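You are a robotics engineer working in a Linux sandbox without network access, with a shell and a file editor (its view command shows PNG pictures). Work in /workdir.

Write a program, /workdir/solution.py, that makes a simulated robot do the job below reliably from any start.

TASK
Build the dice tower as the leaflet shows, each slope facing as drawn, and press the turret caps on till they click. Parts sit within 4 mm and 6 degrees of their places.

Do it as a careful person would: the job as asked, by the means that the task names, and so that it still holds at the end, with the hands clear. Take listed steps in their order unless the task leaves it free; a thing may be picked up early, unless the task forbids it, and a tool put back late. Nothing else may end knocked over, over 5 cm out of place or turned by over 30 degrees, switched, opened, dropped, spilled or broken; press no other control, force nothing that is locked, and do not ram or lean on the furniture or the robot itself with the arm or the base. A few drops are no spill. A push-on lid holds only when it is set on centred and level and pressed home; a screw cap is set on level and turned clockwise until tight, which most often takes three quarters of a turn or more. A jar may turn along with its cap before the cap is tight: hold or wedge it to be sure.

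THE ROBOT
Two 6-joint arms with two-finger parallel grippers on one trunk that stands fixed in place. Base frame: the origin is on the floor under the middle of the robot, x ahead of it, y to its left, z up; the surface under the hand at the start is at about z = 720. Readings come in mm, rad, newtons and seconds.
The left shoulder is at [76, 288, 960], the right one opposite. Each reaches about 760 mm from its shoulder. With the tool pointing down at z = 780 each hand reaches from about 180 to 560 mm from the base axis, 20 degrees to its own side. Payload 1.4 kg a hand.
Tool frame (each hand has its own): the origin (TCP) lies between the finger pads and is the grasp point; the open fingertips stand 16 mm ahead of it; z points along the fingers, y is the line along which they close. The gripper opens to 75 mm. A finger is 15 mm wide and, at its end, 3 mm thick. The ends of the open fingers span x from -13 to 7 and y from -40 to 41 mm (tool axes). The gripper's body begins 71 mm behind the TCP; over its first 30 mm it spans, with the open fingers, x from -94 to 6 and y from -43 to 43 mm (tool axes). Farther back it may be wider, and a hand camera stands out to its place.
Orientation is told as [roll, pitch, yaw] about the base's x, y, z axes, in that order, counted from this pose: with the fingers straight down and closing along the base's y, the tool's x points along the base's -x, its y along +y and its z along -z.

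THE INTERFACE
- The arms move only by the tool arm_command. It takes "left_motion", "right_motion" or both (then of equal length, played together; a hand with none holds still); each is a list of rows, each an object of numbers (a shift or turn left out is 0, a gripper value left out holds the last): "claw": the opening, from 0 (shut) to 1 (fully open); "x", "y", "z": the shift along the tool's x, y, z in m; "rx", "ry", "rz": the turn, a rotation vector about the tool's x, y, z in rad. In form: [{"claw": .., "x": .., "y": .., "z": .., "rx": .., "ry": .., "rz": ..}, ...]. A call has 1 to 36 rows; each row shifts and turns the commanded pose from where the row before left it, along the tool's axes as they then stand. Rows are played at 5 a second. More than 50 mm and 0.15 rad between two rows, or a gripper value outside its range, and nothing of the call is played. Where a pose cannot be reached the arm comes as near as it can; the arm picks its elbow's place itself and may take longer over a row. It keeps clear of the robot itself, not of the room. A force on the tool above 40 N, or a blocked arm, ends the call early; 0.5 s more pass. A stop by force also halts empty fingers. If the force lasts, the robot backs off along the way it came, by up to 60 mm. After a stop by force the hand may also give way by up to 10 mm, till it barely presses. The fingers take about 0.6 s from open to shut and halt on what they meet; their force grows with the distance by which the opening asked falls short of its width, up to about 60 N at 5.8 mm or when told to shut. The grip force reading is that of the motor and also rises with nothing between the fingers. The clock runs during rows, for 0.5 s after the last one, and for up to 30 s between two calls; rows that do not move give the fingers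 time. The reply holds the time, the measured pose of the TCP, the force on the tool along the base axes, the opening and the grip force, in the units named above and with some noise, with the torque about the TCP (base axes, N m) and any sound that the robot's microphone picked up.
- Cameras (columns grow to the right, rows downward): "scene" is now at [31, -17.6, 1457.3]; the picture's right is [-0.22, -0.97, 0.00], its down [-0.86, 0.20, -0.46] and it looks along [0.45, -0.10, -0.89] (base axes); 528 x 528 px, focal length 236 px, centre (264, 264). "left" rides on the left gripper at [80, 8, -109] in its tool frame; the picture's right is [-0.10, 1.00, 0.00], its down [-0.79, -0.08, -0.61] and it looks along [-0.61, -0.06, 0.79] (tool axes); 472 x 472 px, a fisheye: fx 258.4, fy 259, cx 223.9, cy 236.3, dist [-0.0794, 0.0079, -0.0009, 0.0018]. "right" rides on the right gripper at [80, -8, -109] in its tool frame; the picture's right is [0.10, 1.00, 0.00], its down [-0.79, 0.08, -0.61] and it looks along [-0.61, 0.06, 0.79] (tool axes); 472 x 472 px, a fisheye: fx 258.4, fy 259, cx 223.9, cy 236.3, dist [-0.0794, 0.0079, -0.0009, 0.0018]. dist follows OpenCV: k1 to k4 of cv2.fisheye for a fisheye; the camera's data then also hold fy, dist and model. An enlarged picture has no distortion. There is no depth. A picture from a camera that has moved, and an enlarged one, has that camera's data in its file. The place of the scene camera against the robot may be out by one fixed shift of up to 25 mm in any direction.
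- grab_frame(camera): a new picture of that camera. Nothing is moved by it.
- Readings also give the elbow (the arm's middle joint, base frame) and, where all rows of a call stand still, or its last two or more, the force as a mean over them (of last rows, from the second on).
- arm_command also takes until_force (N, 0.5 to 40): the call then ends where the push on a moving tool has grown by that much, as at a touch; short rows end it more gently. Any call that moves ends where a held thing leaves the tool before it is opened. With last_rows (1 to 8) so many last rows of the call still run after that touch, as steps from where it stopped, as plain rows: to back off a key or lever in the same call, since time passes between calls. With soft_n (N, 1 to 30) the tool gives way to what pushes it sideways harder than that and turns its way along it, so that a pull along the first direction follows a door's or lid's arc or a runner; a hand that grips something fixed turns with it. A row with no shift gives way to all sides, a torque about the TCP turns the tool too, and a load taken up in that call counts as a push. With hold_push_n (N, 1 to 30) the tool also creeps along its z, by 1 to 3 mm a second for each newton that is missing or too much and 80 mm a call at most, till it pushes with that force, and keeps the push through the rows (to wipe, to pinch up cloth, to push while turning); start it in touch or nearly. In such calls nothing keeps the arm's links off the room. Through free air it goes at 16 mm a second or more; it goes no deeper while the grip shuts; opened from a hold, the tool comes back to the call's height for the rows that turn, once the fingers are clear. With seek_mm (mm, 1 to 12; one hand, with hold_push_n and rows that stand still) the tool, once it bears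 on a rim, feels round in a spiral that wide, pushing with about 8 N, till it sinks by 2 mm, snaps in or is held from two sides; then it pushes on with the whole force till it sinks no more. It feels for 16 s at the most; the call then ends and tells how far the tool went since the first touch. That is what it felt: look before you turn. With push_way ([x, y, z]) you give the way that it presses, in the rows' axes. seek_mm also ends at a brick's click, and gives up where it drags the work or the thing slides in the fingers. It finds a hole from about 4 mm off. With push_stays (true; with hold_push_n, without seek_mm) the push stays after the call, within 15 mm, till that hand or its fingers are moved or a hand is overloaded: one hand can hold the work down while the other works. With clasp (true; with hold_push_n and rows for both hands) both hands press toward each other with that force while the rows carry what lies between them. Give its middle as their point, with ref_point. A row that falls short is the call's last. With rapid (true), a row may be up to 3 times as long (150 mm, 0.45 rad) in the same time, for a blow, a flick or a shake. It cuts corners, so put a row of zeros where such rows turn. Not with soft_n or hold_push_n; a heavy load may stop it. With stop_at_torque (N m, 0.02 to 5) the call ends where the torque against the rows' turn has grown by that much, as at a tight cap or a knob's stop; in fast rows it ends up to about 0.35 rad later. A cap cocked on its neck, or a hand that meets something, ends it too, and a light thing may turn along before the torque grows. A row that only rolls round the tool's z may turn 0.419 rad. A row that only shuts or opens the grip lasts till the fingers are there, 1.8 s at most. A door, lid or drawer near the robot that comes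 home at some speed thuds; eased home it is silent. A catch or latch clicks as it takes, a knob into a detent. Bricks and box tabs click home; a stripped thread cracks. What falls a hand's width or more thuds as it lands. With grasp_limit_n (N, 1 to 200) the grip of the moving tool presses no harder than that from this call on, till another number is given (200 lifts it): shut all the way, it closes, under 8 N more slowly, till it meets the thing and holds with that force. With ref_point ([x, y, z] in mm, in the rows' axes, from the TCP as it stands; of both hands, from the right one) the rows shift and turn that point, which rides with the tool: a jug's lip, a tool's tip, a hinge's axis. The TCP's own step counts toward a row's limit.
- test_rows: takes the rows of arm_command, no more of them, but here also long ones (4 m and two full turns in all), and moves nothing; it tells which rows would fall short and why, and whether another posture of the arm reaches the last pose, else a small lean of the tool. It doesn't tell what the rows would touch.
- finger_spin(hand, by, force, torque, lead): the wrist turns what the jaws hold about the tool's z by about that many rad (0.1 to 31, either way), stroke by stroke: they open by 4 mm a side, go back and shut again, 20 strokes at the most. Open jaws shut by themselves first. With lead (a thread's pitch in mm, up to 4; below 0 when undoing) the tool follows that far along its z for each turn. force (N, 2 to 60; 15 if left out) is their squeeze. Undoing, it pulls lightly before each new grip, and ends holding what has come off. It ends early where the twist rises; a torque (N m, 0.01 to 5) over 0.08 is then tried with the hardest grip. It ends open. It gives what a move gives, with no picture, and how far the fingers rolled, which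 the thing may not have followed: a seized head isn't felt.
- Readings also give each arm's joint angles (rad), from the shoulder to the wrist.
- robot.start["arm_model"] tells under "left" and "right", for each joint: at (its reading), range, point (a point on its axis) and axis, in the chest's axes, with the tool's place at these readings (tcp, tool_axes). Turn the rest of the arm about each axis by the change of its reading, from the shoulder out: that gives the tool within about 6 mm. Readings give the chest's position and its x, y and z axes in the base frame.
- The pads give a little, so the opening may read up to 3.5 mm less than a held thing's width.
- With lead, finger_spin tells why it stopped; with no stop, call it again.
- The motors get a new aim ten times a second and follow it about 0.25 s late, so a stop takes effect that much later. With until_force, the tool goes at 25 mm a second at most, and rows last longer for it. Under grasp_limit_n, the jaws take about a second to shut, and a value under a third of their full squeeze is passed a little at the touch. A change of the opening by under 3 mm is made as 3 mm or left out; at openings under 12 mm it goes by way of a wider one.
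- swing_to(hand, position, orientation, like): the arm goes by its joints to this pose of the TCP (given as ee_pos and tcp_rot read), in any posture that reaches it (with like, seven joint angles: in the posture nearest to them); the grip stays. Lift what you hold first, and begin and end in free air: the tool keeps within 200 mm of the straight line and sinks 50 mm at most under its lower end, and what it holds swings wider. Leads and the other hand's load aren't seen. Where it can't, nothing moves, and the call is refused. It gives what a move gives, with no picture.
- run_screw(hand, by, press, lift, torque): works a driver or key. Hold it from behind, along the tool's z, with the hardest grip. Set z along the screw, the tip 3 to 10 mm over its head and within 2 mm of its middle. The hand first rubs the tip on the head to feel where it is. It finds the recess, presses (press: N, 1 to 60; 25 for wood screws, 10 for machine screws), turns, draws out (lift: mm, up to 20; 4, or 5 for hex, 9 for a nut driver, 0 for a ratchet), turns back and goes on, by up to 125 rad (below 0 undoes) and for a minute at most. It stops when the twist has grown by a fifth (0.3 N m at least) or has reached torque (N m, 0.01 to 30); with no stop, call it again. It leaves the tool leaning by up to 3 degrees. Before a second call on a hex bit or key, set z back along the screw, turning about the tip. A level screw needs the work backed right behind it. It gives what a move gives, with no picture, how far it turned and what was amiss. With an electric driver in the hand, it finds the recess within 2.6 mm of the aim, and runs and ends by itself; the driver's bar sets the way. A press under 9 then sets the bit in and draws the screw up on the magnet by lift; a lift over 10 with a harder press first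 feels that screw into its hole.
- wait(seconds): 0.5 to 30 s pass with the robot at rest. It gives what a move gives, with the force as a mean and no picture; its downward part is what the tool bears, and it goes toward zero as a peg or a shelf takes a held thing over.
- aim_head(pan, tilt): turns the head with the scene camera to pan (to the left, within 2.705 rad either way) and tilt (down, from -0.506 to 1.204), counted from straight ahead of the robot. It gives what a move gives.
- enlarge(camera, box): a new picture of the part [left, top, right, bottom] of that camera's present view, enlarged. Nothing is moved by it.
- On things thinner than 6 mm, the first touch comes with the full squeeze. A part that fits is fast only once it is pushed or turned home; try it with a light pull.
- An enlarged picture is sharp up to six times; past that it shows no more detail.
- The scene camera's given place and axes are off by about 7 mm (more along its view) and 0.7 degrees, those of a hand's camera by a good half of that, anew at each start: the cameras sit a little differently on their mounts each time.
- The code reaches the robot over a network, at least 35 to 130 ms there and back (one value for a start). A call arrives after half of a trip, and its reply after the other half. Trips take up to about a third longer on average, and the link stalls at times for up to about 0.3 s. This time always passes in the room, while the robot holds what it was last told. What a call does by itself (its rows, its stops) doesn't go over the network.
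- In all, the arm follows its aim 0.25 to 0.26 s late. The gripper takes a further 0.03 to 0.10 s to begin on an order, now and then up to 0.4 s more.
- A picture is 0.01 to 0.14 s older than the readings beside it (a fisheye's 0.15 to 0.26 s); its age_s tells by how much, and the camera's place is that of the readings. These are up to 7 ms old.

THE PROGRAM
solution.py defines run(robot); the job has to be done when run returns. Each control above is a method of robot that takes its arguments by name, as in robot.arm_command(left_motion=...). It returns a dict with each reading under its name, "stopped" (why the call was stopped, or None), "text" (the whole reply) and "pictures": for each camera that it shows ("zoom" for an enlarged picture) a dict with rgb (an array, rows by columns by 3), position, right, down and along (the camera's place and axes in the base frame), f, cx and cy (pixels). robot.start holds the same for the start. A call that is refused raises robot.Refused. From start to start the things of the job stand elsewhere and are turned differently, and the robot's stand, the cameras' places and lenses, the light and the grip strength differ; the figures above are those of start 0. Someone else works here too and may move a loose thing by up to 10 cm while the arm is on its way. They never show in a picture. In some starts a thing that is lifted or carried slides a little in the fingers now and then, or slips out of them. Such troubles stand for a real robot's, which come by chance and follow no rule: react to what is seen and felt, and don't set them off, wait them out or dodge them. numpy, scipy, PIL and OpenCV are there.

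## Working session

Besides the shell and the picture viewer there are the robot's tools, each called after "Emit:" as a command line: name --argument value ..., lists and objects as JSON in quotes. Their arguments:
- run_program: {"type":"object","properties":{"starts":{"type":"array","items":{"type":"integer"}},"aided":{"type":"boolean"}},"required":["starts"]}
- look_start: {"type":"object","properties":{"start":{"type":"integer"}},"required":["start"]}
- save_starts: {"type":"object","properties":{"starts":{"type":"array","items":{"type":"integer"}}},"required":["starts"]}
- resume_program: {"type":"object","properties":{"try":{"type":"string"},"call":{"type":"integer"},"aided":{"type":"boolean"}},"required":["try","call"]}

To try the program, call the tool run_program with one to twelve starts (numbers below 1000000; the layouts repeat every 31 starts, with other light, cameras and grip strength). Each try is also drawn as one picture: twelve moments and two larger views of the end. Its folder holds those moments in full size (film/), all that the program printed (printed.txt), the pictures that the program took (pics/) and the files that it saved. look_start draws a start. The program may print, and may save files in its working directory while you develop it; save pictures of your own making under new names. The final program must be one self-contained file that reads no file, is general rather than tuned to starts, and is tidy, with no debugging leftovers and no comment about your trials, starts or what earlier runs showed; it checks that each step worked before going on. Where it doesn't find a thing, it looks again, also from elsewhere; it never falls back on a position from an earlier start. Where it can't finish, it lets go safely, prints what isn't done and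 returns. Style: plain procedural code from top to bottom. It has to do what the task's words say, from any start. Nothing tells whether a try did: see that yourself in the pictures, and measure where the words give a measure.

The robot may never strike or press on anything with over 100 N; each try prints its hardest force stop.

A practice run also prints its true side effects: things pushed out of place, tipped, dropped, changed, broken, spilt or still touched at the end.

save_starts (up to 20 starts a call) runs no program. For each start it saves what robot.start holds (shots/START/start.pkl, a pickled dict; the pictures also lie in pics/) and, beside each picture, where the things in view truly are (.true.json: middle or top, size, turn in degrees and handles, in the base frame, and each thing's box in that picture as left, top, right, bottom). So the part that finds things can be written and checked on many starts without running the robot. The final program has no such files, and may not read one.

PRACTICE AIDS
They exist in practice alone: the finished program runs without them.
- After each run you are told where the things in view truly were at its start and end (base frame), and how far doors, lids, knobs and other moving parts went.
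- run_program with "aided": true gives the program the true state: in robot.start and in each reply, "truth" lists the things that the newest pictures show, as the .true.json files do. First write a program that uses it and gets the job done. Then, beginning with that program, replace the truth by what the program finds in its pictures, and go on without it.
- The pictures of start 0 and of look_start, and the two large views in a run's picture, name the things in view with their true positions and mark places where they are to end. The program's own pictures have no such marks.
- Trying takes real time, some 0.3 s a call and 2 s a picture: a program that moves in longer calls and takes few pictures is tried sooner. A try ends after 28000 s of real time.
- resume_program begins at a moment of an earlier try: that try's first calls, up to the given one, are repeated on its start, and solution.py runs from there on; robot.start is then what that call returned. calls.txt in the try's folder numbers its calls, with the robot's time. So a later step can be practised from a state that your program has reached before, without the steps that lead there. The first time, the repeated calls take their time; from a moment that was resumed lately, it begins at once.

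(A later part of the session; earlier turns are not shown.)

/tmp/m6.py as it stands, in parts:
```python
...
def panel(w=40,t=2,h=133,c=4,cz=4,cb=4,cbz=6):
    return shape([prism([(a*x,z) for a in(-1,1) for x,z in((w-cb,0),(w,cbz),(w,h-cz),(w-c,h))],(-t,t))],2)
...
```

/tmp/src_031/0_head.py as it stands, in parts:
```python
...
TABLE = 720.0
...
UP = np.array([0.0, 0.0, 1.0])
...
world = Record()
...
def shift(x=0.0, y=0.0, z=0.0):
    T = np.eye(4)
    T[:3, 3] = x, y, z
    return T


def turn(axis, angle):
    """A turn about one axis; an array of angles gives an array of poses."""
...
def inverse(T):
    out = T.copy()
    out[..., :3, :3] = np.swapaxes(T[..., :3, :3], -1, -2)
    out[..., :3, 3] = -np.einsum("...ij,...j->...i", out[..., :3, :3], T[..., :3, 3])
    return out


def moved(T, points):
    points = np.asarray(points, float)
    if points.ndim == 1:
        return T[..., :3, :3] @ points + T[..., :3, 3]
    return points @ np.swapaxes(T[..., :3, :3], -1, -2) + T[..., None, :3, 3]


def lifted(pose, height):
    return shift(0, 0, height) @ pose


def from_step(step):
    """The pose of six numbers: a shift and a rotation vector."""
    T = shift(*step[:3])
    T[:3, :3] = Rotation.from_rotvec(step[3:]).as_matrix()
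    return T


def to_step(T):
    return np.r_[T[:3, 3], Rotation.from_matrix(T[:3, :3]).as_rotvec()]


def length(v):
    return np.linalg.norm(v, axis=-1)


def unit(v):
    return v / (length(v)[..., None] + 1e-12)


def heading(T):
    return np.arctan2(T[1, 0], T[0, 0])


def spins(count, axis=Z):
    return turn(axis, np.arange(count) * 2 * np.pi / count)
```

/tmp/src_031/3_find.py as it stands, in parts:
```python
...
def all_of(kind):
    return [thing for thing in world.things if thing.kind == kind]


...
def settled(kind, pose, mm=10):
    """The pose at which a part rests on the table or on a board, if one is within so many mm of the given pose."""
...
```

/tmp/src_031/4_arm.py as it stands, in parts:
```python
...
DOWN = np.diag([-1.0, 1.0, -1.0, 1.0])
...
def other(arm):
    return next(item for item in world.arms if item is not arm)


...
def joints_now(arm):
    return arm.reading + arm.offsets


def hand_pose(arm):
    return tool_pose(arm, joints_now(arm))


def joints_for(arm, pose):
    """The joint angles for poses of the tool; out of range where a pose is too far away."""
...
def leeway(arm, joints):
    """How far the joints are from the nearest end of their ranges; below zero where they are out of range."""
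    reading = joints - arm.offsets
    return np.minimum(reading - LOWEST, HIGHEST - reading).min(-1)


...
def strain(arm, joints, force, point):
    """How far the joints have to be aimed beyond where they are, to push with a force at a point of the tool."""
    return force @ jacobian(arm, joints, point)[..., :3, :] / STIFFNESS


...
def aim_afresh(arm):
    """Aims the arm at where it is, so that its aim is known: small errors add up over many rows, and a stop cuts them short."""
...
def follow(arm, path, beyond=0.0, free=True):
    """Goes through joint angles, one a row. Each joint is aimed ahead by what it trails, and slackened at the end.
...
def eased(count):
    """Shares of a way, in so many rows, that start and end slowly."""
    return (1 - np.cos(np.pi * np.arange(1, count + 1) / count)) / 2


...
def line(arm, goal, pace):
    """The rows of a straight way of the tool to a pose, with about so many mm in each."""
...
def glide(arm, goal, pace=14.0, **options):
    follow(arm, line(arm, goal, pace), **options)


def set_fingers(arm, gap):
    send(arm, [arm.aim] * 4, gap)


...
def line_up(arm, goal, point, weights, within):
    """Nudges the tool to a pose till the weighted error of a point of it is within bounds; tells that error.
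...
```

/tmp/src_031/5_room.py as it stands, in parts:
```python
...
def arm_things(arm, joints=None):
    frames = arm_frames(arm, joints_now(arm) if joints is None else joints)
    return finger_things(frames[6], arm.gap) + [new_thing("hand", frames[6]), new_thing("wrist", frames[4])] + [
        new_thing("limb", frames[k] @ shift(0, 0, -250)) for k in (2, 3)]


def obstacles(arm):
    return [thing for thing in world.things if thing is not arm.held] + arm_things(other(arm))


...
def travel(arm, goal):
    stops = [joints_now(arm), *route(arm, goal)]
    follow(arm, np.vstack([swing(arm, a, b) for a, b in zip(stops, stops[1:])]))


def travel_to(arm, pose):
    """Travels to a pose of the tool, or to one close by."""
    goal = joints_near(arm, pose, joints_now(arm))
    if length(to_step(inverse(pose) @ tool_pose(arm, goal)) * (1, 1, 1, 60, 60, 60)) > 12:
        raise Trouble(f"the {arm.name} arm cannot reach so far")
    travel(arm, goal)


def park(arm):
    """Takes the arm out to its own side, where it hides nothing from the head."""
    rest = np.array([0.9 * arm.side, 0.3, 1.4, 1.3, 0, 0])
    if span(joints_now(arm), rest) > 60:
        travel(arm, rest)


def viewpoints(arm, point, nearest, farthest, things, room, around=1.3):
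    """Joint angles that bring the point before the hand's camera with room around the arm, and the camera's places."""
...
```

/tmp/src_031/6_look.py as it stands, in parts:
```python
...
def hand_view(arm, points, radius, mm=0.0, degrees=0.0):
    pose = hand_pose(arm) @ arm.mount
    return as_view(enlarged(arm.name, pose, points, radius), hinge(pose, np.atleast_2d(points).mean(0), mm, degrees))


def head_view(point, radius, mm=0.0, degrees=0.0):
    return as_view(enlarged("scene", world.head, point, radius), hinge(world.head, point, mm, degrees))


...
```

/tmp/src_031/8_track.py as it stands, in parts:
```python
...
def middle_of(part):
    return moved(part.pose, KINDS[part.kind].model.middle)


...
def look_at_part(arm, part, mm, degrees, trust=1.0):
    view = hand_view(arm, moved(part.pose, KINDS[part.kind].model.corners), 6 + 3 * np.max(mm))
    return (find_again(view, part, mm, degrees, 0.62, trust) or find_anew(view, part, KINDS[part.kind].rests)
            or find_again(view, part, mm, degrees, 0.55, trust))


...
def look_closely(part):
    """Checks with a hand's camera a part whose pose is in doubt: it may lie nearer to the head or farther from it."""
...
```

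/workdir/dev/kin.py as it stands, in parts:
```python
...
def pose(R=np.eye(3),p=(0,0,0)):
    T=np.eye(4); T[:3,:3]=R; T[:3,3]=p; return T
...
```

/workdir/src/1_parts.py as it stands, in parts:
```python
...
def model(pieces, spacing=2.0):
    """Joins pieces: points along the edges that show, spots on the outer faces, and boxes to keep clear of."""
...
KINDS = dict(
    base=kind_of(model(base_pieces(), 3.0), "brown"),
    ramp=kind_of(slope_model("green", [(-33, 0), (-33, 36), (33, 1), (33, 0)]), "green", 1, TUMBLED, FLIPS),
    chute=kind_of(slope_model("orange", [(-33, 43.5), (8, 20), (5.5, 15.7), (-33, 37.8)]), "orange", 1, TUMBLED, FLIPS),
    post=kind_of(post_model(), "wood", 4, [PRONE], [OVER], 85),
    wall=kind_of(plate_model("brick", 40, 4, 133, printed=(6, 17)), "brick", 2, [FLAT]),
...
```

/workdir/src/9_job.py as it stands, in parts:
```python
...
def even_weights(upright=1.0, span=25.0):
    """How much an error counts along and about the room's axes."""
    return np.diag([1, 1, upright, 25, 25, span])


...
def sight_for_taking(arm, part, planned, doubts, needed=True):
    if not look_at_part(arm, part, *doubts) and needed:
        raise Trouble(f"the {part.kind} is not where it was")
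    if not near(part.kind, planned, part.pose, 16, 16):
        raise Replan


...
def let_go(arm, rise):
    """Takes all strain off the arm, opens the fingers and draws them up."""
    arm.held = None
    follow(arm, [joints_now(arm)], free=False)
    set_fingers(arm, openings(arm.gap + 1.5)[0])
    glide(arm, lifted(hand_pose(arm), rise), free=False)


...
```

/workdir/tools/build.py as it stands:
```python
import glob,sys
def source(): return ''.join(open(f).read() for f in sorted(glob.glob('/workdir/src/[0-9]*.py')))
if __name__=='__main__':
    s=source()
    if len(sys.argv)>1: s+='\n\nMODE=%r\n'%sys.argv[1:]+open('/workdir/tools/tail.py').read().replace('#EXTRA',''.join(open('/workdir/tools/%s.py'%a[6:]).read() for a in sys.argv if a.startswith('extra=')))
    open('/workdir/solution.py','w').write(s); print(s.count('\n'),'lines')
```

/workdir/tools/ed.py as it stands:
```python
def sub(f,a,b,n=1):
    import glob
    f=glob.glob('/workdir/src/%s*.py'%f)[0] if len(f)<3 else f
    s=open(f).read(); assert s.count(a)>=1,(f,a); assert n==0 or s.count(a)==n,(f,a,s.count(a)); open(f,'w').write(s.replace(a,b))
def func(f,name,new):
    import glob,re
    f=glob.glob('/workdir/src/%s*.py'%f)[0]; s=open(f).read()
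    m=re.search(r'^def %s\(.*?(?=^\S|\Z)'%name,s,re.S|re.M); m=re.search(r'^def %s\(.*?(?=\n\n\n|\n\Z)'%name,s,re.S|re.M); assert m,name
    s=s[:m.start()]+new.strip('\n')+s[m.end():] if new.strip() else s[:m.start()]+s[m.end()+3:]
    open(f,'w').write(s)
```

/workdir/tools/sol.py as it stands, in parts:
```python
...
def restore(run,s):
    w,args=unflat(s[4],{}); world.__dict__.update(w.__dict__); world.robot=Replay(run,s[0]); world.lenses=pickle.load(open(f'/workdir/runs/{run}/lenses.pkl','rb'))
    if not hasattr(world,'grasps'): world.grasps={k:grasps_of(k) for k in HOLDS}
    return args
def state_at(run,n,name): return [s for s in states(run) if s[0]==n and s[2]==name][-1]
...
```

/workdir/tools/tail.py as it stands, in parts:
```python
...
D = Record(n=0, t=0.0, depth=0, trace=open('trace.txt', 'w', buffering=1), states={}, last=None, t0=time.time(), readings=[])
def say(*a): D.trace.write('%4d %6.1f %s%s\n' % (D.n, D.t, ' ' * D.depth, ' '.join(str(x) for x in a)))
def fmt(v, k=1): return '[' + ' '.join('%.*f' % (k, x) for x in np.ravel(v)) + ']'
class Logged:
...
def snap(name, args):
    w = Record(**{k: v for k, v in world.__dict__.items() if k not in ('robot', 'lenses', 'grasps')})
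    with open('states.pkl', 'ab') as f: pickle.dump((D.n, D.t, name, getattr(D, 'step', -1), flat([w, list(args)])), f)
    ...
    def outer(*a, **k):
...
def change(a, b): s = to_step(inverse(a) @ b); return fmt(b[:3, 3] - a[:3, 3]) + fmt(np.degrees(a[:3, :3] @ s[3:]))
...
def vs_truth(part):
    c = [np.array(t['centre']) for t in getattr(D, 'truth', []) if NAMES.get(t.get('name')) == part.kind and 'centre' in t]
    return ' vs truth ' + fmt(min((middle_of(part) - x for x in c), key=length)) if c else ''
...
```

```bash
cd /workdir; cat > src/8x_flat.py <<'E'


# ---------------------------------------------------------------- panels that have fallen flat
# A panel is wider than the fingers open. It is dragged to a board's edge and tipped up against it.

TIPS, NAILS = np.array([0, 0, 16.0]), np.array([5.6, 0, 16.0])
FACE = np.array(list(product(np.linspace(-40, 40, 9), np.linspace(-66, 66, 14), [0])))
PRESSES = (spins(24)[:, None] @ DOWN @ turn(Y, np.arange(-0.6, 0.7, 0.15)) @ shift(*-TIPS)).reshape(-1, 4, 4)


def upper_face(panel):
    """The frame in the middle of a lying panel's upper face, with x across the panel."""
    return panel.pose @ shift(*KINDS[panel.kind].model.middle) @ turn(X, -np.sign(panel.pose[2, 1]) * np.pi / 2) @ shift(0, 0, 2)


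def between(a, b, count):
    step = to_step(inverse(a) @ b)
    return np.array([a @ from_step(step * share) for share in np.r_[0, eased(count)]])


def drag(arm, part, press, goal, force=3.0):
    """Bears on a lying panel with the fingertips and slides its upper face to a goal."""
    set_fingers(arm, 40)
    travel_to(arm, lifted(upper_face(part) @ press, 50))
    aim_afresh(arm)
    sight_for_taking(arm, part, part.pose, ((4, 4, 3), 3))
    glide(arm, lifted(upper_face(part) @ press, 5))
    line_up(arm, lifted(upper_face(part) @ press, 4), TIPS, even_weights(), 2)
    glide(arm, lifted(upper_face(part) @ press, -1), 4, free=False)
    path = np.array(line(arm, goal @ press, 7))
    follow(arm, path, strain(arm, path, -force * UP, TIPS), free=False)
    part.pose, part.sure = goal @ inverse(upper_face(part)) @ part.pose, False
    let_go(arm, 50)


def tipping(foot, angles):
    """The tool's poses with its fingertips on the outer edge of a panel that rises by these angles about its foot."""
    return np.array([foot @ shift(2 + 78 * np.cos(angle), 0, 2 + 78 * np.sin(angle)) @ turn(Y, 0.18) @ DOWN @ shift(*-NAILS)
                     for angle in angles])


def tip_up(arm, part, foot, force=3.5, end=92):
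    """Pushes a lying panel against a board's edge and tips it up. foot lies at that edge, with x pointing off the board."""
    face = upper_face(part)
    start = tipping(foot @ shift((inverse(foot) @ face)[0, 3] - 40 + 10, (inverse(foot) @ face)[1, 3]), [0])[0]
    set_fingers(arm, 0)
    travel_to(arm, lifted(start, 50))
    aim_afresh(arm)
    glide(arm, lifted(start, 7))
    line_up(arm, lifted(start, 6), NAILS, even_weights(), 2)
    glide(arm, lifted(start, -1), 4, free=False)
    say('down', fmt(moved(inverse(foot) @ hand_pose(arm), NAILS)))
    path = np.array(line(arm, tipping(foot @ shift(0, (inverse(foot) @ face)[1, 3]), [0])[0], 4))
    follow(arm, path, strain(arm, path, -5 * foot[:3, 0] - UP, NAILS), free=False)
    x, y, z = moved(inverse(foot) @ hand_pose(arm), NAILS)
    say('pushed', fmt((x, y, z)))
    head_view(foot[:3, 3] + 30 * UP, 110); hand_view(other(arm), foot[:3, 3] + 30 * UP, 110)
    for angles in np.array_split(eased(20) * np.radians(end), PARTS):
        path = joints_for(arm, tipping(foot @ shift(x - 80, y), angles))
        forces = -force * (np.outer(np.cos(angles), foot[:3, 0]) + np.outer(np.sin(angles), UP))
        follow(arm, path, strain(arm, path, forces[:, None], NAILS)[:, 0], free=False)
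        tip = moved(inverse(foot @ shift(x - 78, y, 2)) @ hand_pose(arm), NAILS)
        say('arc', fmt(np.degrees(angles[-1])), fmt((np.degrees(np.arctan2(tip[2], tip[0])), np.hypot(tip[0], tip[2]), tip[1])))
        hand_view(other(arm), foot[:3, 3] + 30 * UP, 110)
    follow(arm, [joints_now(arm)], free=False)
    glide(arm, lifted(hand_pose(arm), 40), 8, free=False)
    hand_view(other(arm), foot[:3, 3] + 30 * UP, 110)
    stood = foot @ shift(x - 80, y, 40) @ turn(Y, -np.pi / 2) @ turn(Z, np.pi * (face[:3, 0] @ foot[:3, 0] < 0))
    part.pose, part.sure = stood @ inverse(face) @ part.pose, False
    print('tipped', force, end, vs_truth(part))
E
cat > tools/t5.py <<'E'
from phys import *
run='026_start67'; restore(run,state_at(run,68,'do_step'))
print(world.boards); 
for t in world.things: print(t.kind,middle_of(t).round(),np.degrees(heading(t.pose)).round())
print(world.table.reshape(-1,2))
E
cd tools; python3 t5.py; cat top.py; cat ../src/6_look.py | head -60
```

```text
[array([[ 295.69, -440.78],
       [ 301.13, -200.84],
       [ 575.61, -447.13],
       [ 581.06, -207.19]]), array([[310., 164.],
       [594., 164.],
       [594., 428.],
       [310., 428.]], dtype=float32)]
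mast [   5.    0. 1120.] 0.0
trunk [ 32.   0. 832.] 0.0
base [585.  -3. 792.] 72.0
rack [ 438. -324.  731.] -1.0
leaflet [790.   3. 852.] 1.0
post [ 340. -239.  814.] -1.0
post [ 339. -294.  814.] -1.0
post [ 338. -349.  813.] -1.0
post [ 337. -404.  813.] -1.0
wall [356. -63. 721.] 0.0
window [ 519. -298.  795.] -1.0
wall [ 518. -353.  794.] -1.0
gate [ 516. -408.  794.] -1.0
fence [ 404. -281.  745.] 89.0
crown [549. 292. 741.] -8.0
chute [356. 305. 749.] 169.0
chute [388.  70. 742.] -22.0
ramp [358. 479. 742.] -176.0
cap [648. 185. 731.] 147.0
cap [739. 327. 731.] 99.0
cap [289.  76. 731.] 166.0
cap [426. 350. 740.] 144.0
[[ 898.  592.]
 [ 258.  592.]
 [ 258. -612.]
 [ 262. -700.]
 [ 898. -700.]]
from sol import *
def plan_view(extra=(),scale=0.7):
    im=np.full((int(700*scale),int(1400*scale),3),255,np.uint8); f=lambda P:np.round(np.c_[(700-P[:,1])*scale,(850-P[:,0])*scale]).astype(np.int32)
    cv2.polylines(im,[f(world.table.reshape(-1,2))],True,(0,0,0))
    for b in world.boards: cv2.polylines(im,[cv2.convexHull(f(b))],True,(0,140,200))
    for t,c in [(t,(120,120,120)) for t in world.things]+list(extra):
        for p in KINDS[t.kind].model.solids: cv2.polylines(im,[cv2.convexHull(f(moved(t.pose,p.points)))],True,c)
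    for a in world.arms:
        for r in (560,700): cv2.circle(im,tuple(map(int,f(a.root[None,:3,3])[0])),int(r*scale),(200,230,200))
    return im


# ---------------------------------------------------------------- taking pictures

def enlarged(camera, pose, points, radius):
    """An enlarged picture of what lies within a radius of some points, from a camera at this pose."""
    lens, local = world.lenses[camera], moved(inverse(pose), np.atleast_2d(points))
    angles = np.arctan2(length(local[:, :2]), local[:, 2])
    spread = angles * np.polyval([*lens["dist"][::-1], 1], angles ** 2) if "dist" in lens else np.tan(angles)
    places = (lens["cx"], lens["cy"]) + lens["f"] * spread[:, None] * unit(local[:, :2])
    margins, size = lens["f"] * radius / length(local)[:, None], len(lens["rgb"])
    low, high = (places - margins).min(0), (places + margins).max(0)
    half = int(np.clip((high - low).max() / 2, size / 12, size / 3))
    left, top = np.clip((low + high) / 2, half, size - half).astype(int) - half
    box = [int(left), int(top), int(left) + 2 * half, int(top) + 2 * half]
    return world.robot.enlarge(camera=camera, box=box)["pictures"]["zoom"]


def hand_view(arm, points, radius, mm=0.0, degrees=0.0):
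    pose = hand_pose(arm) @ arm.mount
    return as_view(enlarged(arm.name, pose, points, radius), hinge(pose, np.atleast_2d(points).mean(0), mm, degrees))


def head_view(point, radius, mm=0.0, degrees=0.0):
    return as_view(enlarged("scene", world.head, point, radius), hinge(world.head, point, mm, degrees))


def overview():
    """The whole table in one picture, put together from six enlarged ones."""
    places = [np.array([x, y, TABLE + 20]) for x in (330, 640) for y in (400, 0, -400)]
    tiles = [enlarged("scene", world.head, place, 0.31 * length(place - world.head[:3, 3])) for place in places]
    corners = np.array([(-tile["cx"], -tile["cy"]) for tile in tiles])
    first = corners.min(0)
    width, height = (corners.max(0) - first + len(tiles[0]["rgb"])).astype(int)
    rgb = np.zeros((height, width, 3), np.uint8)
    for tile, corner in zip(tiles, corners):
        scale = tiles[0]["f"] / tile["f"]
        place = np.c_[np.eye(2) * scale, (corner + 0.5) * scale - 0.5 - first]
        cv2.warpAffine(tile["rgb"], place, (int(width), int(height)), rgb, cv2.INTER_CUBIC, cv2.BORDER_TRANSPARENT)
    return as_view(dict(rgb=rgb, f=tiles[0]["f"], cx=-first[0], cy=-first[1]), [link(world.head)])


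# ---------------------------------------------------------------- calibration

def find_mount(arm):
    """Finds where the camera sits on the hand, from its picture of the open fingers."""
    pose = hand_pose(arm)
    picture = enlarged(arm.name, pose @ arm.mount, moved(pose, (0, 0, -15)), 75)
    view = as_view(picture, [link(arm.mount, (3, 3, 7), 0.3)])
    fingers = as_screens(finger_things(np.eye(4), arm.gap))
    search([view], fingers, view.chain[0], count=6000)
    fit([view], fingers, reaches=(3, 3, 2, 2))
    arm.mount = chained(view.chain)


def sight_base(arm, base, doubt):
    """The joint readings and the base's pose before the hand's camera, or None if it doesn't show well."""
    middle = moved(base.pose, (50, 0, 30))
    view = hand_view(arm, middle, 170)
    screens = as_screens([thing for thing in world.things if thing is not base] + finger_things(hand_pose(arm), arm.gap))
```

```bash
cd /workdir; cat > tools/trial.py <<'E'
arm = world.arms[1]
globals().update(PARTS=4)
rack = all_of('rack')[0]
foot = rack.pose @ shift(72, 120) @ turn(Z, np.pi / 2); foot[2, 3] = TABLE
part.pose = settled(part.kind, part.pose, 5)
a = upper_face(part)
b = min((foot @ shift(50, 0, 4) @ s for s in spins(2)), key=lambda b, a=a: length(to_step(inverse(a) @ b)[3:])) if 0 else None
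best = None
for s in spins(2):
    b = foot @ shift(50, 0, 4) @ s
    J = joints_for(arm, between(a, b, 8)[:, None] @ PRESSES)
    worth = leeway(arm, J).min(0).clip(-1, 0.4) - PRESSES[:, 2, 2]
    if best is None or worth.max() > best[0]: best = worth.max(), PRESSES[worth.argmax()], b
drag(arm, part, best[1], best[2])
p0 = part.pose
look_at_part(arm, part, 4, 4)
print('dragged', change(p0, part.pose), vs_truth(part))
look_closely(part)
part.pose = settled(part.kind, part.pose, 5)
park(arm)
J, eyes = viewpoints(other(arm), foot[:3, 3] + (0, 40, 30), 260, 420, obstacles(other(arm)), 50, 2.1)
travel(other(arm), J[(eyes[:, 0] + eyes[:, 2]).argmin()])
tip_up(arm, part, foot)
E
python3 tools/build.py extra=flat resume=026_start67:68
```

```text
2590 lines
```

Emit:
resume_program --try "026_start67" --call 68 --aided true

```text
start 67: the program ran to its end; ended at 208 s after 20 calls; force stops 0; side effects: none; picture: runs/032_start67/film.png
truly, at the start (base frame, mm): dice tower base middle [589.0, -4.0, 792.0], turned 72.0 degrees; dice ramp middle [362.0, 478.0, 742.0], turned -176.0 degrees; dice chute middle [360.0, 305.0, 750.0], turned 169.0 degrees; dice chute middle [392.0, 69.0, 742.0], turned -22.0 degrees; corner post middle [343.0, -240.0, 813.0], turned -91.0 degrees; corner post middle [342.0, -295.0, 813.0], turned -91.0 degrees; corner post middle [341.0, -350.0, 813.0], turned -91.0 degrees; corner post middle [339.0, -405.0, 813.0], turned -91.0 degrees; wall panel middle [523.0, -244.0, 794.0], turned -1.0 degrees; wall panel middle [521.0, -354.0, 794.0], turned -1.0 degrees; gate panel middle [519.0, -409.0, 794.0], turned -1.0 degrees; window panel middle [522.0, -299.0, 794.0], turned -1.0 degrees; tower crown middle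 [553.0, 291.0, 741.0], turned 82.0 degrees; end fence middle [407.0, -281.0, 745.0], turned -91.0 degrees; turret cap middle [430.0, 350.0, 739.0], turned -30.0 degrees; turret cap middle [652.0, 184.0, 731.0], turned 51.0 degrees
truly, at the end (base frame, mm): dice tower base middle [589.0, -4.0, 792.0], turned 72.0 degrees; dice ramp middle [362.0, 478.0, 742.0], turned -176.0 degrees; dice chute middle [360.0, 305.0, 750.0], turned 169.0 degrees; dice chute middle [392.0, 69.0, 742.0], turned -22.0 degrees; corner post middle [343.0, -240.0, 813.0], turned -91.0 degrees; corner post middle [342.0, -295.0, 813.0], turned -91.0 degrees; corner post middle [341.0, -350.0, 813.0], turned -91.0 degrees; corner post middle [339.0, -405.0, 813.0], turned -91.0 degrees; wall panel middle [400.0, -110.0, 722.0], turned 14.0 degrees; wall panel middle [521.0, -354.0, 794.0], turned -1.0 degrees; gate panel middle [519.0, -409.0, 794.0], turned -1.0 degrees; window panel middle [522.0, -299.0, 794.0], turned -1.0 degrees; tower crown middle [553.0, 291.0, 741.0], turned 82.0 degrees; end fence middle [407.0, -281.0, 745.0], turned -91.0 degrees; turret cap middle [742.0, 326.0, 731.0], turned 0.0 degrees; turret cap middle [430.0, 350.0, 739.0], turned -30.0 degrees
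dragged [-103.7 110.8 -1.2][-111.7 -140.4 1.0]  vs truth [-6.6 1.4 -1.2]
^^^^^
  File "solution.py", line 1198, in travel
    follow(arm, np.vstack([swing(arm, a, b) for a, b in zip(stops, stops[1:])]))
    ~~~~~~^^^^^^^^^^^^^^^^^^^^^^^^^^^^^^^^^^^^^^^^^^^^^^^^^^^^^^^^^^^^^^^^^^^^^^
  File "solution.py", line 2534, in follow
    r = _follow(arm, path, *a, **k)
  File "solution.py", line 1013, in follow
    send(arm, np.clip([*ahead, *[ahead[-1]] * 3, aims[-1]], LOWEST - 0.025, HIGHEST + 0.025))
    ~~~~^^^^^^^^^^^^^^^^^^^^^^^^^^^^^^^^^^^^^^^^^^^^^^^^^^^^^^^^^^^^^^^^^^^^^^^^^^^^^^^^^^^^^
  File "solution.py", line 1000, in send
    raise Trouble(f"the {arm.name} arm did not get there ({stopped})")
<run_path>.Trouble: the right arm did not get there (out of reach)

calls 88 sim 208.4 real 152 cpu 6
```

```bash
cd /workdir; cut -c1-330 runs/032_start67/trace.txt | head -40; cat runs/032_start67/calls.txt | tail -22 | cut -c1-150
```

```text
  69  156.0 = set_fingers 40.0 -> 40.1
  69  156.0 = route right 1 cpu 0.0
  72  162.1 = look_at_part True q 0.75 [1.4 -1.8 -0.2][-0.1 0.7 0.3] tilt 90.1 vs truth [-4.6 -1.2 -0.3]
  74  166.0 = line_up 0.61 in 1
  76  173.1 let_go right 50 
  78  176.2  = set_fingers 49.5 -> 49.0
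  80  178.3 = look_at_part True q 0.38 [-103.7 110.8 -1.2][-111.7 -140.4 1.0] tilt 90.0 vs truth [-6.6 1.4 -1.2]
  80  178.3 look_closely wall@[377 -44 721 14 90] 
  80  178.3  = route right 1 cpu 0.0
  82  183.3 = route right 2 cpu 0.4
  84  193.4 = route left 1 cpu 0.0
  86  202.3 = set_fingers 0.0 -> 0.0
  86  202.3 = route right 1 cpu 0.0
  87  207.7 !! {17: 'right hand out of reach, approached as far as the arm can: row 24 (row 24: the arm would meet the other arm; short by 14.0 mm and 0.052 rad)'}
  88  208.4 Traceback (most recent call last):
  File "solution.py", line 2587, in run
    try: _run(Logged(robot))
         ~~~~^^^^^^^^^^^^^^^
  File "solution.py", line 2584, in _run
    exec(open('/workdir/tools/trial.py').read(), globals(), dict(part=part))
    ~~~~^^^^^^^^^^^^^^^^^^^^^^^^^^^^^^^^^^^^^^^^^^^^^^^^^^^^^^^^^^^^^^^^^^^^
  File "<string>", line 23, in <module>
  File "solution.py", line 1878, in tip_up
    travel_to(arm, lifted(start, 50))
    ~~~~~~~~~^^^^^^^^^^^^^^^^^^^^^^^^
  File "solution.py", line 1206, in travel_to
    travel(arm, goal)
    ~~~~~~^^^^^^^^^^^
  File "solution.py", line 1198, in travel
    follow(arm, np.vstack([swing(arm, a, b) for a, b in zip(stops, stops[1:])]))
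    ~~~~~~^^^^^^^^^^^^^^^^^^^^^^^^^^^^^^^^^^^^^^^^^^^^^^^^^^^^^^^^^^^^^^^^^^^^^^
  File "solution.py", line 2534, in follow
    r = _follow(arm, path, *a, **k)
  File "solution.py", line 1013, in follow
    send(arm, np.clip([*ahead, *[ahead[-1]] * 3, aims[-1]], LOWEST - 0.025, HIGHEST + 0.025))
    ~~~~^^^^^^^^^^^^^^^^^^^^^^^^^^^^^^^^^^^^^^^^^^^^^^^^^^^^^^^^^^^^^^^^^^^^^^^^^^^^^^^^^^^^^
  File "solution.py", line 1000, in send
    raise Trouble(f"the {arm.name} arm did not get there ({stopped})")
<run_path>.Trouble: the right arm did not get there (out of reach)

67 153.3 s arm_command
68 153.4 s enlarge
69 156.0 s arm_command
70 161.4 s arm_command
71 162.1 s swing_to
72 162.1 s enlarge
73 164.5 s arm_command
74 166.0 s arm_command
75 167.8 s arm_command
76 173.1 s arm_command
77 174.7 s arm_command
78 176.2 s arm_command
79 178.3 s arm_command
80 178.4 s enlarge
81 183.3 s arm_command
82 183.4 s enlarge
83 191.9 s arm_command
84 193.4 s arm_command
85 200.5 s arm_command
86 202.3 s arm_command
87 207.7 s arm_command
88 208.4 s swing_to
```

```bash
cd /workdir; cat > src/8x_flat.py <<'E'


# ---------------------------------------------------------------- panels that have fallen flat
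# A panel is wider than the fingers open. It is dragged to a board's edge and tipped up against it.

TIPS, NAILS = np.array([0, 0, 16.0]), np.array([5.6, 0, 16.0])
FACE = np.array(list(product(np.linspace(-40, 40, 9), np.linspace(-66, 66, 14), [0])))
PRESSES = (spins(24)[:, None] @ DOWN @ turn(Y, np.arange(-0.6, 0.7, 0.15)) @ shift(*-TIPS)).reshape(-1, 4, 4)


def upper_face(panel):
    """The frame in the middle of a lying panel's upper face, with x across the panel."""
    return panel.pose @ shift(*KINDS[panel.kind].model.middle) @ turn(X, -np.sign(panel.pose[2, 1]) * np.pi / 2) @ shift(0, 0, 2)


def between(a, b, count):
    step = to_step(inverse(a) @ b)
    return np.array([a @ from_step(step * share) for share in np.r_[0, eased(count)]])


def drag(arm, part, press, way, force=3.0):
    """Bears on a lying panel with the fingertips and slides it."""
    set_fingers(arm, 40)
    travel_to(arm, lifted(upper_face(part) @ press, 50))
    aim_afresh(arm)
    sight_for_taking(arm, part, part.pose, ((4, 4, 3), 3))
    tool = upper_face(part) @ press
    glide(arm, lifted(tool, 5))
    glide(arm, lifted(tool, -2), 4, free=False)
    path = np.array(line(arm, shift(*way) @ tool, 7))
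    follow(arm, path, strain(arm, path, -force * UP, TIPS), free=False)
    part.pose, part.sure = shift(*way) @ part.pose, False
    let_go(arm, 50)


def foot_of(panel, stop):
    """The frame on the table at that edge of a lying panel which faces a stop, and the panel's size from there along x."""
    face = upper_face(panel)
    sides = shift(*face[:2, 3], TABLE) @ turn(Z, heading(face)) @ spins(4)
    k = (sides[:, :3, 0] @ stop[:3, 0]).argmax()
    size = (80, 133)[k % 2]
    return sides[k] @ shift(-size / 2), size


def tipping(foot, size, angle=0.0):
    """The tool's pose with its fingertips on the outer edge of a panel that has risen by an angle about its foot."""
    return foot @ shift(2 + (size - 2) * np.cos(angle), 0, 2 + (size - 2) * np.sin(angle)) @ turn(Y, 0.18) @ DOWN @ shift(*-NAILS)


def tip_up(arm, part, stop, force=3.5, end=92):
    """Pushes a lying panel against a board's edge and tips it up. stop lies at that edge, with x pointing off the board."""
    foot, size = foot_of(part, stop)
    start = tipping(foot, size + 8)
    set_fingers(arm, 57)
    travel_to(arm, lifted(start, 50))
    aim_afresh(arm)
    glide(arm, lifted(start, 7))
    line_up(arm, lifted(start, 6), NAILS, np.diag([1, 1, 1, 60, 60, 40]), 2)
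    glide(arm, lifted(start, -1), 4, free=False)
    say('down', fmt(to_step(inverse(start) @ hand_pose(arm)) * (1, 1, 1, 57, 57, 57)))
    feet = between(foot, stop, 12)
    path = joints_for(arm, tipping(feet, size))
    forces = -5 * eased(13)[:, None] * feet[:, :3, 0] - UP
    follow(arm, path, strain(arm, path, forces[:, None], NAILS)[:, 0], free=False)
    x, y, z = moved(inverse(stop) @ hand_pose(arm), NAILS)
    say('pushed', fmt((x, y, z)))
    stop = stop @ shift(x - size, y)
    head_view(stop[:3, 3] + 30 * UP, 130); hand_view(arm, stop[:3, 3] + 30 * UP, 110)
    for angles in np.array_split(eased(size // 4) * np.radians(end), PARTS):
        path = joints_for(arm, np.array([tipping(stop, size, angle) for angle in angles]))
        forces = -force * (np.outer(np.cos(angles), stop[:3, 0]) + np.outer(np.sin(angles), UP))
        follow(arm, path, strain(arm, path, forces[:, None], NAILS)[:, 0], free=False)
        tip = moved(inverse(stop @ shift(2, 0, 2)) @ hand_pose(arm), NAILS)
        say('arc', fmt(np.degrees(angles[-1])), fmt((np.degrees(np.arctan2(tip[2], tip[0])), np.hypot(tip[0], tip[2]), tip[1])))
        head_view(stop[:3, 3] + 30 * UP, 130); say(vs_truth(part))
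    follow(arm, [joints_now(arm)], free=False)
    glide(arm, lifted(hand_pose(arm), 40), 8, free=False)
    head_view(stop[:3, 3] + 30 * UP, 130)
    part.pose, part.sure = stop @ shift(4) @ turn(Y, -np.pi / 2) @ inverse(foot) @ part.pose, False
    print('tipped', size, force, end, vs_truth(part))
E
cat > tools/trial.py <<'E'
arm = world.arms[1]
globals().update(PARTS=4)
rack = all_of('rack')[0]
stop = rack.pose @ shift(72, 120) @ turn(Z, np.pi / 2); stop[2, 3] = TABLE
part.pose = settled(part.kind, part.pose, 5)
a = upper_face(part)
foot, size = foot_of(part, stop)
way = (stop @ shift(8) - foot)[:3, 3]
J = joints_for(arm, between(a, shift(*way) @ a, 8)[:, None] @ PRESSES)
worth = leeway(arm, J).min(0).clip(-1, 0.4) - PRESSES[:, 2, 2]
drag(arm, part, PRESSES[worth.argmax()], way)
p0 = part.pose
look_at_part(arm, part, 4, 4)
print('dragged', fmt(way), change(p0, part.pose), vs_truth(part))
part.pose = settled(part.kind, part.pose, 5)
tip_up(arm, part, stop)
E
python3 tools/build.py extra=flat resume=026_start67:68
```

```text
2600 lines
```

Emit:
resume_program --try "026_start67" --call 68 --aided true

```text
start 67: the program ran to its end; ended at 210 s after 31 calls; force stops 0; side effects: none; picture: runs/033_start67/film.png
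truly, at the start (base frame, mm): dice tower base middle [589.0, -4.0, 792.0], turned 72.0 degrees; dice ramp middle [362.0, 478.0, 742.0], turned -176.0 degrees; dice chute middle [360.0, 305.0, 750.0], turned 169.0 degrees; dice chute middle [392.0, 69.0, 742.0], turned -22.0 degrees; corner post middle [343.0, -240.0, 813.0], turned -91.0 degrees; corner post middle [342.0, -295.0, 813.0], turned -91.0 degrees; corner post middle [341.0, -350.0, 813.0], turned -91.0 degrees; corner post middle [339.0, -405.0, 813.0], turned -91.0 degrees; wall panel middle [523.0, -244.0, 794.0], turned -1.0 degrees; wall panel middle [521.0, -354.0, 794.0], turned -1.0 degrees; gate panel middle [519.0, -409.0, 794.0], turned -1.0 degrees; window panel middle [522.0, -299.0, 794.0], turned -1.0 degrees; tower crown middle [553.0, 291.0, 741.0], turned 82.0 degrees; end fence middle [407.0, -281.0, 745.0], turned -91.0 degrees; turret cap middle [430.0, 350.0, 739.0], turned -30.0 degrees; turret cap middle [652.0, 184.0, 731.0], turned 51.0 degrees
truly, at the end (base frame, mm): dice tower base middle [589.0, -4.0, 792.0], turned 72.0 degrees; dice ramp middle [362.0, 478.0, 742.0], turned -176.0 degrees; dice chute middle [360.0, 305.0, 750.0], turned 169.0 degrees; dice chute middle [392.0, 69.0, 742.0], turned -22.0 degrees; corner post middle [342.0, -248.0, 813.0], turned -91.0 degrees; corner post middle [342.0, -303.0, 813.0], turned -91.0 degrees; corner post middle [341.0, -358.0, 813.0], turned -91.0 degrees; corner post middle [340.0, -413.0, 813.0], turned -91.0 degrees; wall panel middle [414.0, -147.0, 722.0], turned -1.0 degrees; wall panel middle [521.0, -364.0, 794.0], turned -1.0 degrees; gate panel middle [521.0, -419.0, 794.0], turned -1.0 degrees; window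 panel middle [522.0, -309.0, 794.0], turned -1.0 degrees; tower crown middle [553.0, 291.0, 741.0], turned 82.0 degrees; end fence middle [407.0, -289.0, 745.0], turned -91.0 degrees; turret cap middle [742.0, 326.0, 731.0], turned 0.0 degrees; turret cap middle [430.0, 350.0, 739.0], turned -30.0 degrees
dragged [56.8 -65.5 0.0] [-6.4 6.5 -0.5][0.1 -0.1 -0.3]  vs truth [-4.0 -0.9 -0.7]
tipped 133 3.5 92  vs truth [-0.6 -63.7 64.5]
calls 99 sim 209.6 real 49 cpu 3
```

```bash
cd /workdir; cut -c1-230 runs/033_start67/trace.txt | head -40; cd tools; cat mont.py | head -20; ls ../runs/033_start67/pics | tail -22
```

```text
  69  156.0 = set_fingers 40.0 -> 40.1
  69  156.0 = route right 1 cpu 0.0
  72  162.1 = look_at_part True q 0.76 [1.3 -1.5 -0.2][-0.1 0.6 0.3] tilt 90.1 vs truth [-4.8 -0.9 -0.4]
  75  170.1 let_go right 50 
  77  173.2  = set_fingers 49.6 -> 50.0
  79  175.4 = look_at_part True q 0.74 [-6.4 6.5 -0.5][0.1 -0.1 -0.3] tilt 90.0 vs truth [-4.0 -0.9 -0.7]
  80  177.2 = set_fingers 57.0 -> 57.1
  80  177.2 = route right 2 cpu 0.4
  84  187.5 = line_up 1.94 in 1
  85  189.5 down [-0.1 -0.2 -1.3 0.0 -0.1 0.0]
  86  193.4 pushed [123.7 -0.4 4.1]
  89  196.7 arc [15.9] [17.2 111.1 4.4]
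  90  196.7  vs truth [-6.0 23.1 0.0]
  91  199.7 arc [48.2] [51.1 117.1 4.2]
  92  199.7  vs truth [-6.0 23.1 0.0]
  93  202.7 arc [79.3] [79.8 120.9 3.0]
  94  202.7  vs truth [-6.0 23.1 0.0]
  95  205.7 arc [92.0] [91.3 122.4 1.5]
  96  205.7  vs truth [-6.0 23.1 0.0]
import sys, cv2, numpy as np
def mont(files, out, cols=2, size=None, label=True):
    ims=[]
    for f in files:
        im=cv2.imread(f) if isinstance(f,str) else f
        if size: im=cv2.resize(im,(size,int(size*im.shape[0]/im.shape[1])),interpolation=cv2.INTER_CUBIC if size>im.shape[1] else cv2.INTER_AREA)
        if label and isinstance(f,str):
            im=im.copy(); cv2.putText(im,'/'.join(f.split('/')[-3:]).replace('pics/',''),(3,12),0,0.4,(0,255,255),1)
        ims.append(im)
    h=max(i.shape[0] for i in ims); w=max(i.shape[1] for i in ims)
    rows=(len(ims)+cols-1)//cols
    M=np.zeros((rows*h,cols*w,3),np.uint8)
    for k,i in enumerate(ims):
        M[k//cols*h:k//cols*h+i.shape[0],k%cols*w:k%cols*w+i.shape[1]]=i
    cv2.imwrite(out,M)
if __name__=='__main__':
    mont(sys.argv[4:],sys.argv[1],int(sys.argv[2]),int(sys.argv[3]) or None)
089_zoom.json
089_zoom.png
094_zoom.json
094_zoom.png
102_zoom.json
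102_zoom.png
112_zoom.json
112_zoom.png
113_zoom.json
113_zoom.png
115_zoom.json
115_zoom.png
117_zoom.json
117_zoom.png
119_zoom.json
119_zoom.png
122_zoom.json
122_zoom.png
125_zoom.json
125_zoom.png
```

```bash
cd /workdir; python3 tools/mont.py v/a.png 3 440 runs/033_start67/pics/{112,113,115,117,119,125}_zoom.png
```

```text
(no output)
```

View /workdir/v/a.png

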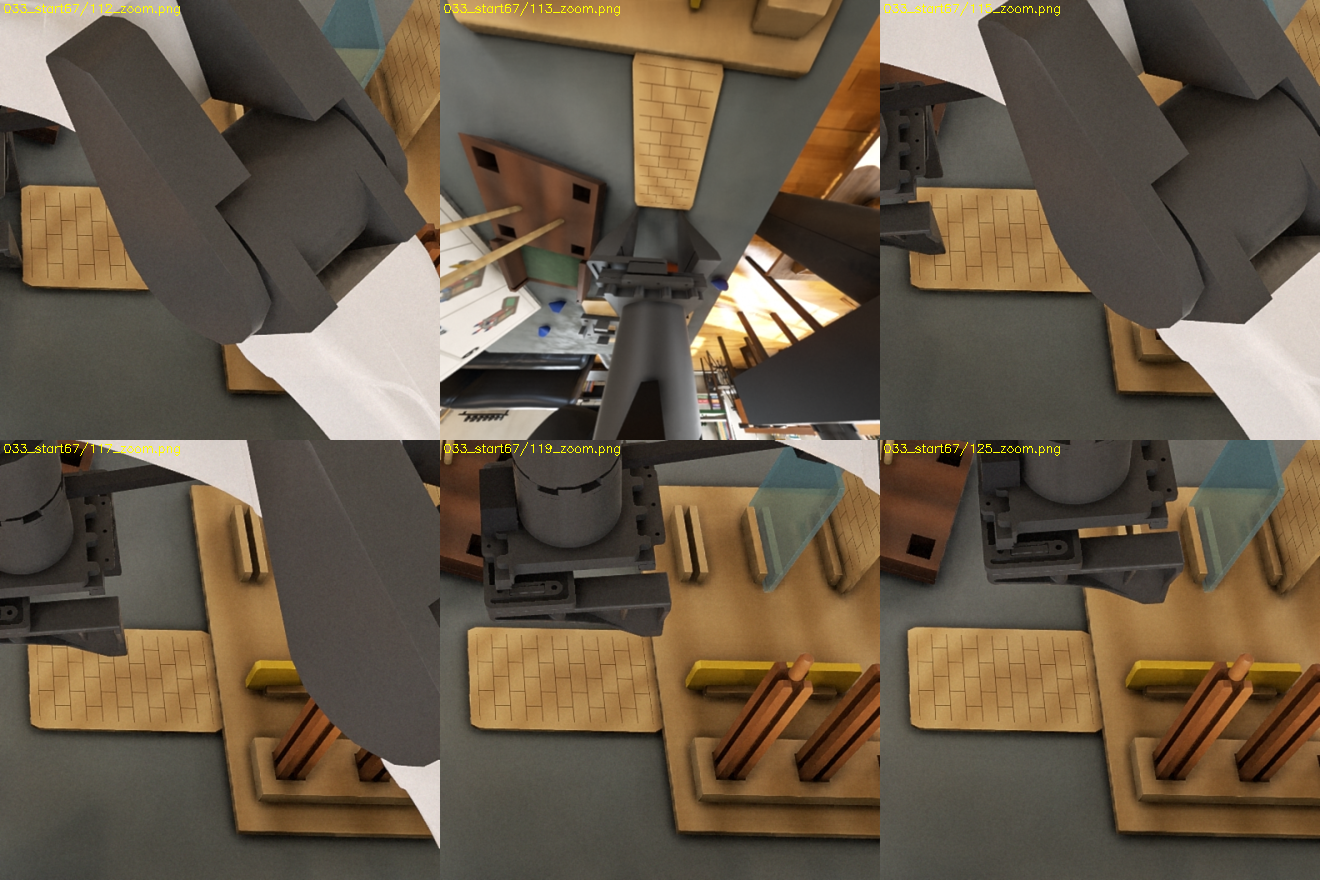

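```bash
cd /workdir; cat > tools/trial.py <<'E'
def go(part):
    arm = world.arms[1]
    rack = all_of('rack')[0]
    stop = rack.pose @ shift(72, 120) @ turn(Z, np.pi / 2); stop[2, 3] = TABLE
    part.pose = settled(part.kind, part.pose, 5)
    a = upper_face(part)
    foot, size = foot_of(part, stop)
    way = (stop @ shift(0) - foot)[:3, 3]
    J = joints_for(arm, between(a, shift(*way) @ a, 8)[:, None] @ PRESSES)
    worth = leeway(arm, J).min(0).clip(-1, 0.4) - PRESSES[:, 2, 2]
    drag(arm, part, PRESSES[worth.argmax()], way)
    look_at_part(arm, part, 4, 4)
    part.pose = settled(part.kind, part.pose, 5)
    foot, size = foot_of(part, stop)
    start = tipping(foot, size + 8)
    set_fingers(arm, 57)
    travel_to(arm, lifted(start, 50))
    aim_afresh(arm)
    left = other(arm); p = moved(start, NAILS)
    J, eyes = viewpoints(left, p, 150, 330, obstacles(left) + arm_things(arm, joints_for(arm, start)), 45, 2.1)
    k = (np.abs(unit(eyes - p)[:, 0]) - length(eyes - p) / 1500).argmax(); print('eye', fmt(eyes[k] - p)); travel(left, J[k])
    snap('do_step', []); print('resume at', D.n)
    def show(tag):
        say(tag, fmt(moved(inverse(stop) @ hand_pose(arm), NAILS)), fmt(to_step(inverse(start) @ hand_pose(arm))[3:] * 57), fmt(D.last['right_contact_force']))
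        hand_view(left, moved(hand_pose(arm), NAILS), 30); hand_view(arm, moved(hand_pose(arm), NAILS + (0, 29, 0)), 10)
    glide(arm, lifted(start, 7))
    line_up(arm, lifted(start, 6), NAILS, np.diag([1, 1, 1, 60, 60, 40]), 2)
    glide(arm, lifted(start, -3), 4, free=False); show('down')
    stop = stop @ shift(0, (inverse(stop) @ foot)[1, 3])
    feet = between(foot, stop, 6)
    path = joints_for(arm, tipping(feet, size))
    forces = -2.5 * eased(7)[:, None] * feet[:, :3, 0] - 1.5 * UP
    follow(arm, path, strain(arm, path, forces[:, None], NAILS)[:, 0], free=False); show('pushed')
    x, y, z = moved(inverse(stop) @ hand_pose(arm), NAILS)
    here = stop @ shift(x - size, y, z - 2)
    for a, b in ((0, 1.5), (1.5, 5), (5, 12)):
        angles = np.radians(np.linspace(a, b, 5)[1:])
        path = joints_for(arm, np.array([tipping(here, size, angle) for angle in angles]))
        forces = -2.5 * (np.outer(np.cos(angles), stop[:3, 0]) + np.outer(np.sin(angles), UP))
        follow(arm, path, strain(arm, path, forces[:, None], NAILS)[:, 0], free=False); show('arc')
go(part)
E
python3 tools/build.py extra=flat resume=026_start67:68
```

```text
2600 lines
```

Emit:
resume_program --try "026_start67" --call 68 --aided true

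```text
start 67: the program ran to its end; ended at 184 s after 14 calls; force stops 0; side effects: none; picture: runs/034_start67/film.png
truly, at the start (base frame, mm): dice tower base middle [589.0, -4.0, 792.0], turned 72.0 degrees; dice ramp middle [362.0, 478.0, 742.0], turned -176.0 degrees; dice chute middle [360.0, 305.0, 750.0], turned 169.0 degrees; dice chute middle [392.0, 69.0, 742.0], turned -22.0 degrees; corner post middle [343.0, -240.0, 813.0], turned -91.0 degrees; corner post middle [342.0, -295.0, 813.0], turned -91.0 degrees; corner post middle [341.0, -350.0, 813.0], turned -91.0 degrees; corner post middle [339.0, -405.0, 813.0], turned -91.0 degrees; wall panel middle [523.0, -244.0, 794.0], turned -1.0 degrees; wall panel middle [521.0, -354.0, 794.0], turned -1.0 degrees; gate panel middle [519.0, -409.0, 794.0], turned -1.0 degrees; window panel middle [522.0, -299.0, 794.0], turned -1.0 degrees; tower crown middle [553.0, 291.0, 741.0], turned 82.0 degrees; end fence middle [407.0, -281.0, 745.0], turned -91.0 degrees; turret cap middle [430.0, 350.0, 739.0], turned -30.0 degrees; turret cap middle [652.0, 184.0, 731.0], turned 51.0 degrees
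truly, at the end (base frame, mm): dice tower base middle [589.0, -4.0, 792.0], turned 72.0 degrees; dice ramp middle [362.0, 478.0, 742.0], turned -176.0 degrees; dice chute middle [360.0, 305.0, 750.0], turned 169.0 degrees; dice chute middle [392.0, 69.0, 742.0], turned -22.0 degrees; corner post middle [343.0, -240.0, 813.0], turned -91.0 degrees; corner post middle [341.0, -350.0, 813.0], turned -91.0 degrees; corner post middle [339.0, -405.0, 813.0], turned -91.0 degrees; wall panel middle [412.0, -131.0, 722.0], turned 0.0 degrees; wall panel middle [521.0, -354.0, 794.0], turned -1.0 degrees; gate panel middle [519.0, -409.0, 794.0], turned -1.0 degrees; window panel middle [522.0, -299.0, 794.0], turned -1.0 degrees; tower crown middle [553.0, 291.0, 741.0], turned 82.0 degrees; end fence middle [407.0, -281.0, 745.0], turned -91.0 degrees; turret cap middle [742.0, 326.0, 731.0], turned 0.0 degrees; turret cap middle [430.0, 350.0, 739.0], turned -30.0 degrees; turret cap middle [652.0, 184.0, 731.0], turned 51.0 degrees
Traceback (most recent call last):
  File "solution.py", line 2597, in run
    try: _run(Logged(robot))
         ~~~~^^^^^^^^^^^^^^^
  File "solution.py", line 2594, in _run
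    exec(open('/workdir/tools/trial.py').read(), globals(), dict(part=part))
    ~~~~^^^^^^^^^^^^^^^^^^^^^^^^^^^^^^^^^^^^^^^^^^^^^^^^^^^^^^^^^^^^^^^^^^^^
  File "<string>", line 41, in <module>
  File "<string>", line 21, in go
ValueError: attempt to get argmax of an empty sequence

calls 82 sim 184.2 real 21 cpu 4
```

```bash
cd /workdir; cut -c1-230 runs/034_start67/trace.txt | tail -8; python3 tools/mont.py v/a.png 4 350 $(ls runs/034_start67/pics/*zoom.png | tail -10)
```

```text
         ~~~~^^^^^^^^^^^^^^^
  File "solution.py", line 2594, in _run
    exec(open('/workdir/tools/trial.py').read(), globals(), dict(part=part))
    ~~~~^^^^^^^^^^^^^^^^^^^^^^^^^^^^^^^^^^^^^^^^^^^^^^^^^^^^^^^^^^^^^^^^^^^^
  File "<string>", line 41, in <module>
  File "<string>", line 21, in go
ValueError: attempt to get argmax of an empty sequence
```

View /workdir/v/a.png

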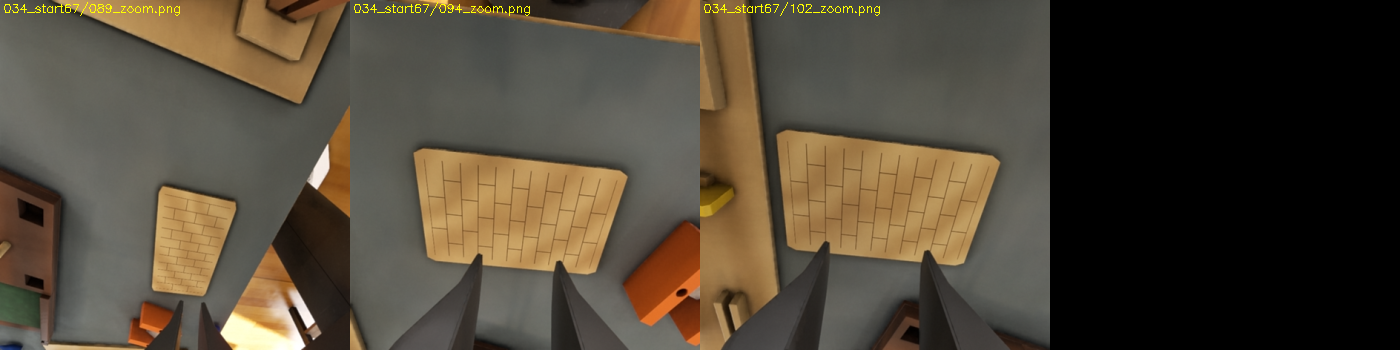

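```bash
cd /workdir; python3 - <<'E'
import sys; sys.path.insert(0,'tools')
from ed import *
sub('/workdir/tools/trial.py',"viewpoints(left, p, 150, 330, obstacles(left) + arm_things(arm, joints_for(arm, start)), 45, 2.1)","viewpoints(left, p, 200, 400, obstacles(left) + arm_things(arm, joints_for(arm, start)), 25, 2.1)")
E
python3 tools/build.py extra=flat resume=026_start67:68
```

```text
2600 lines
```

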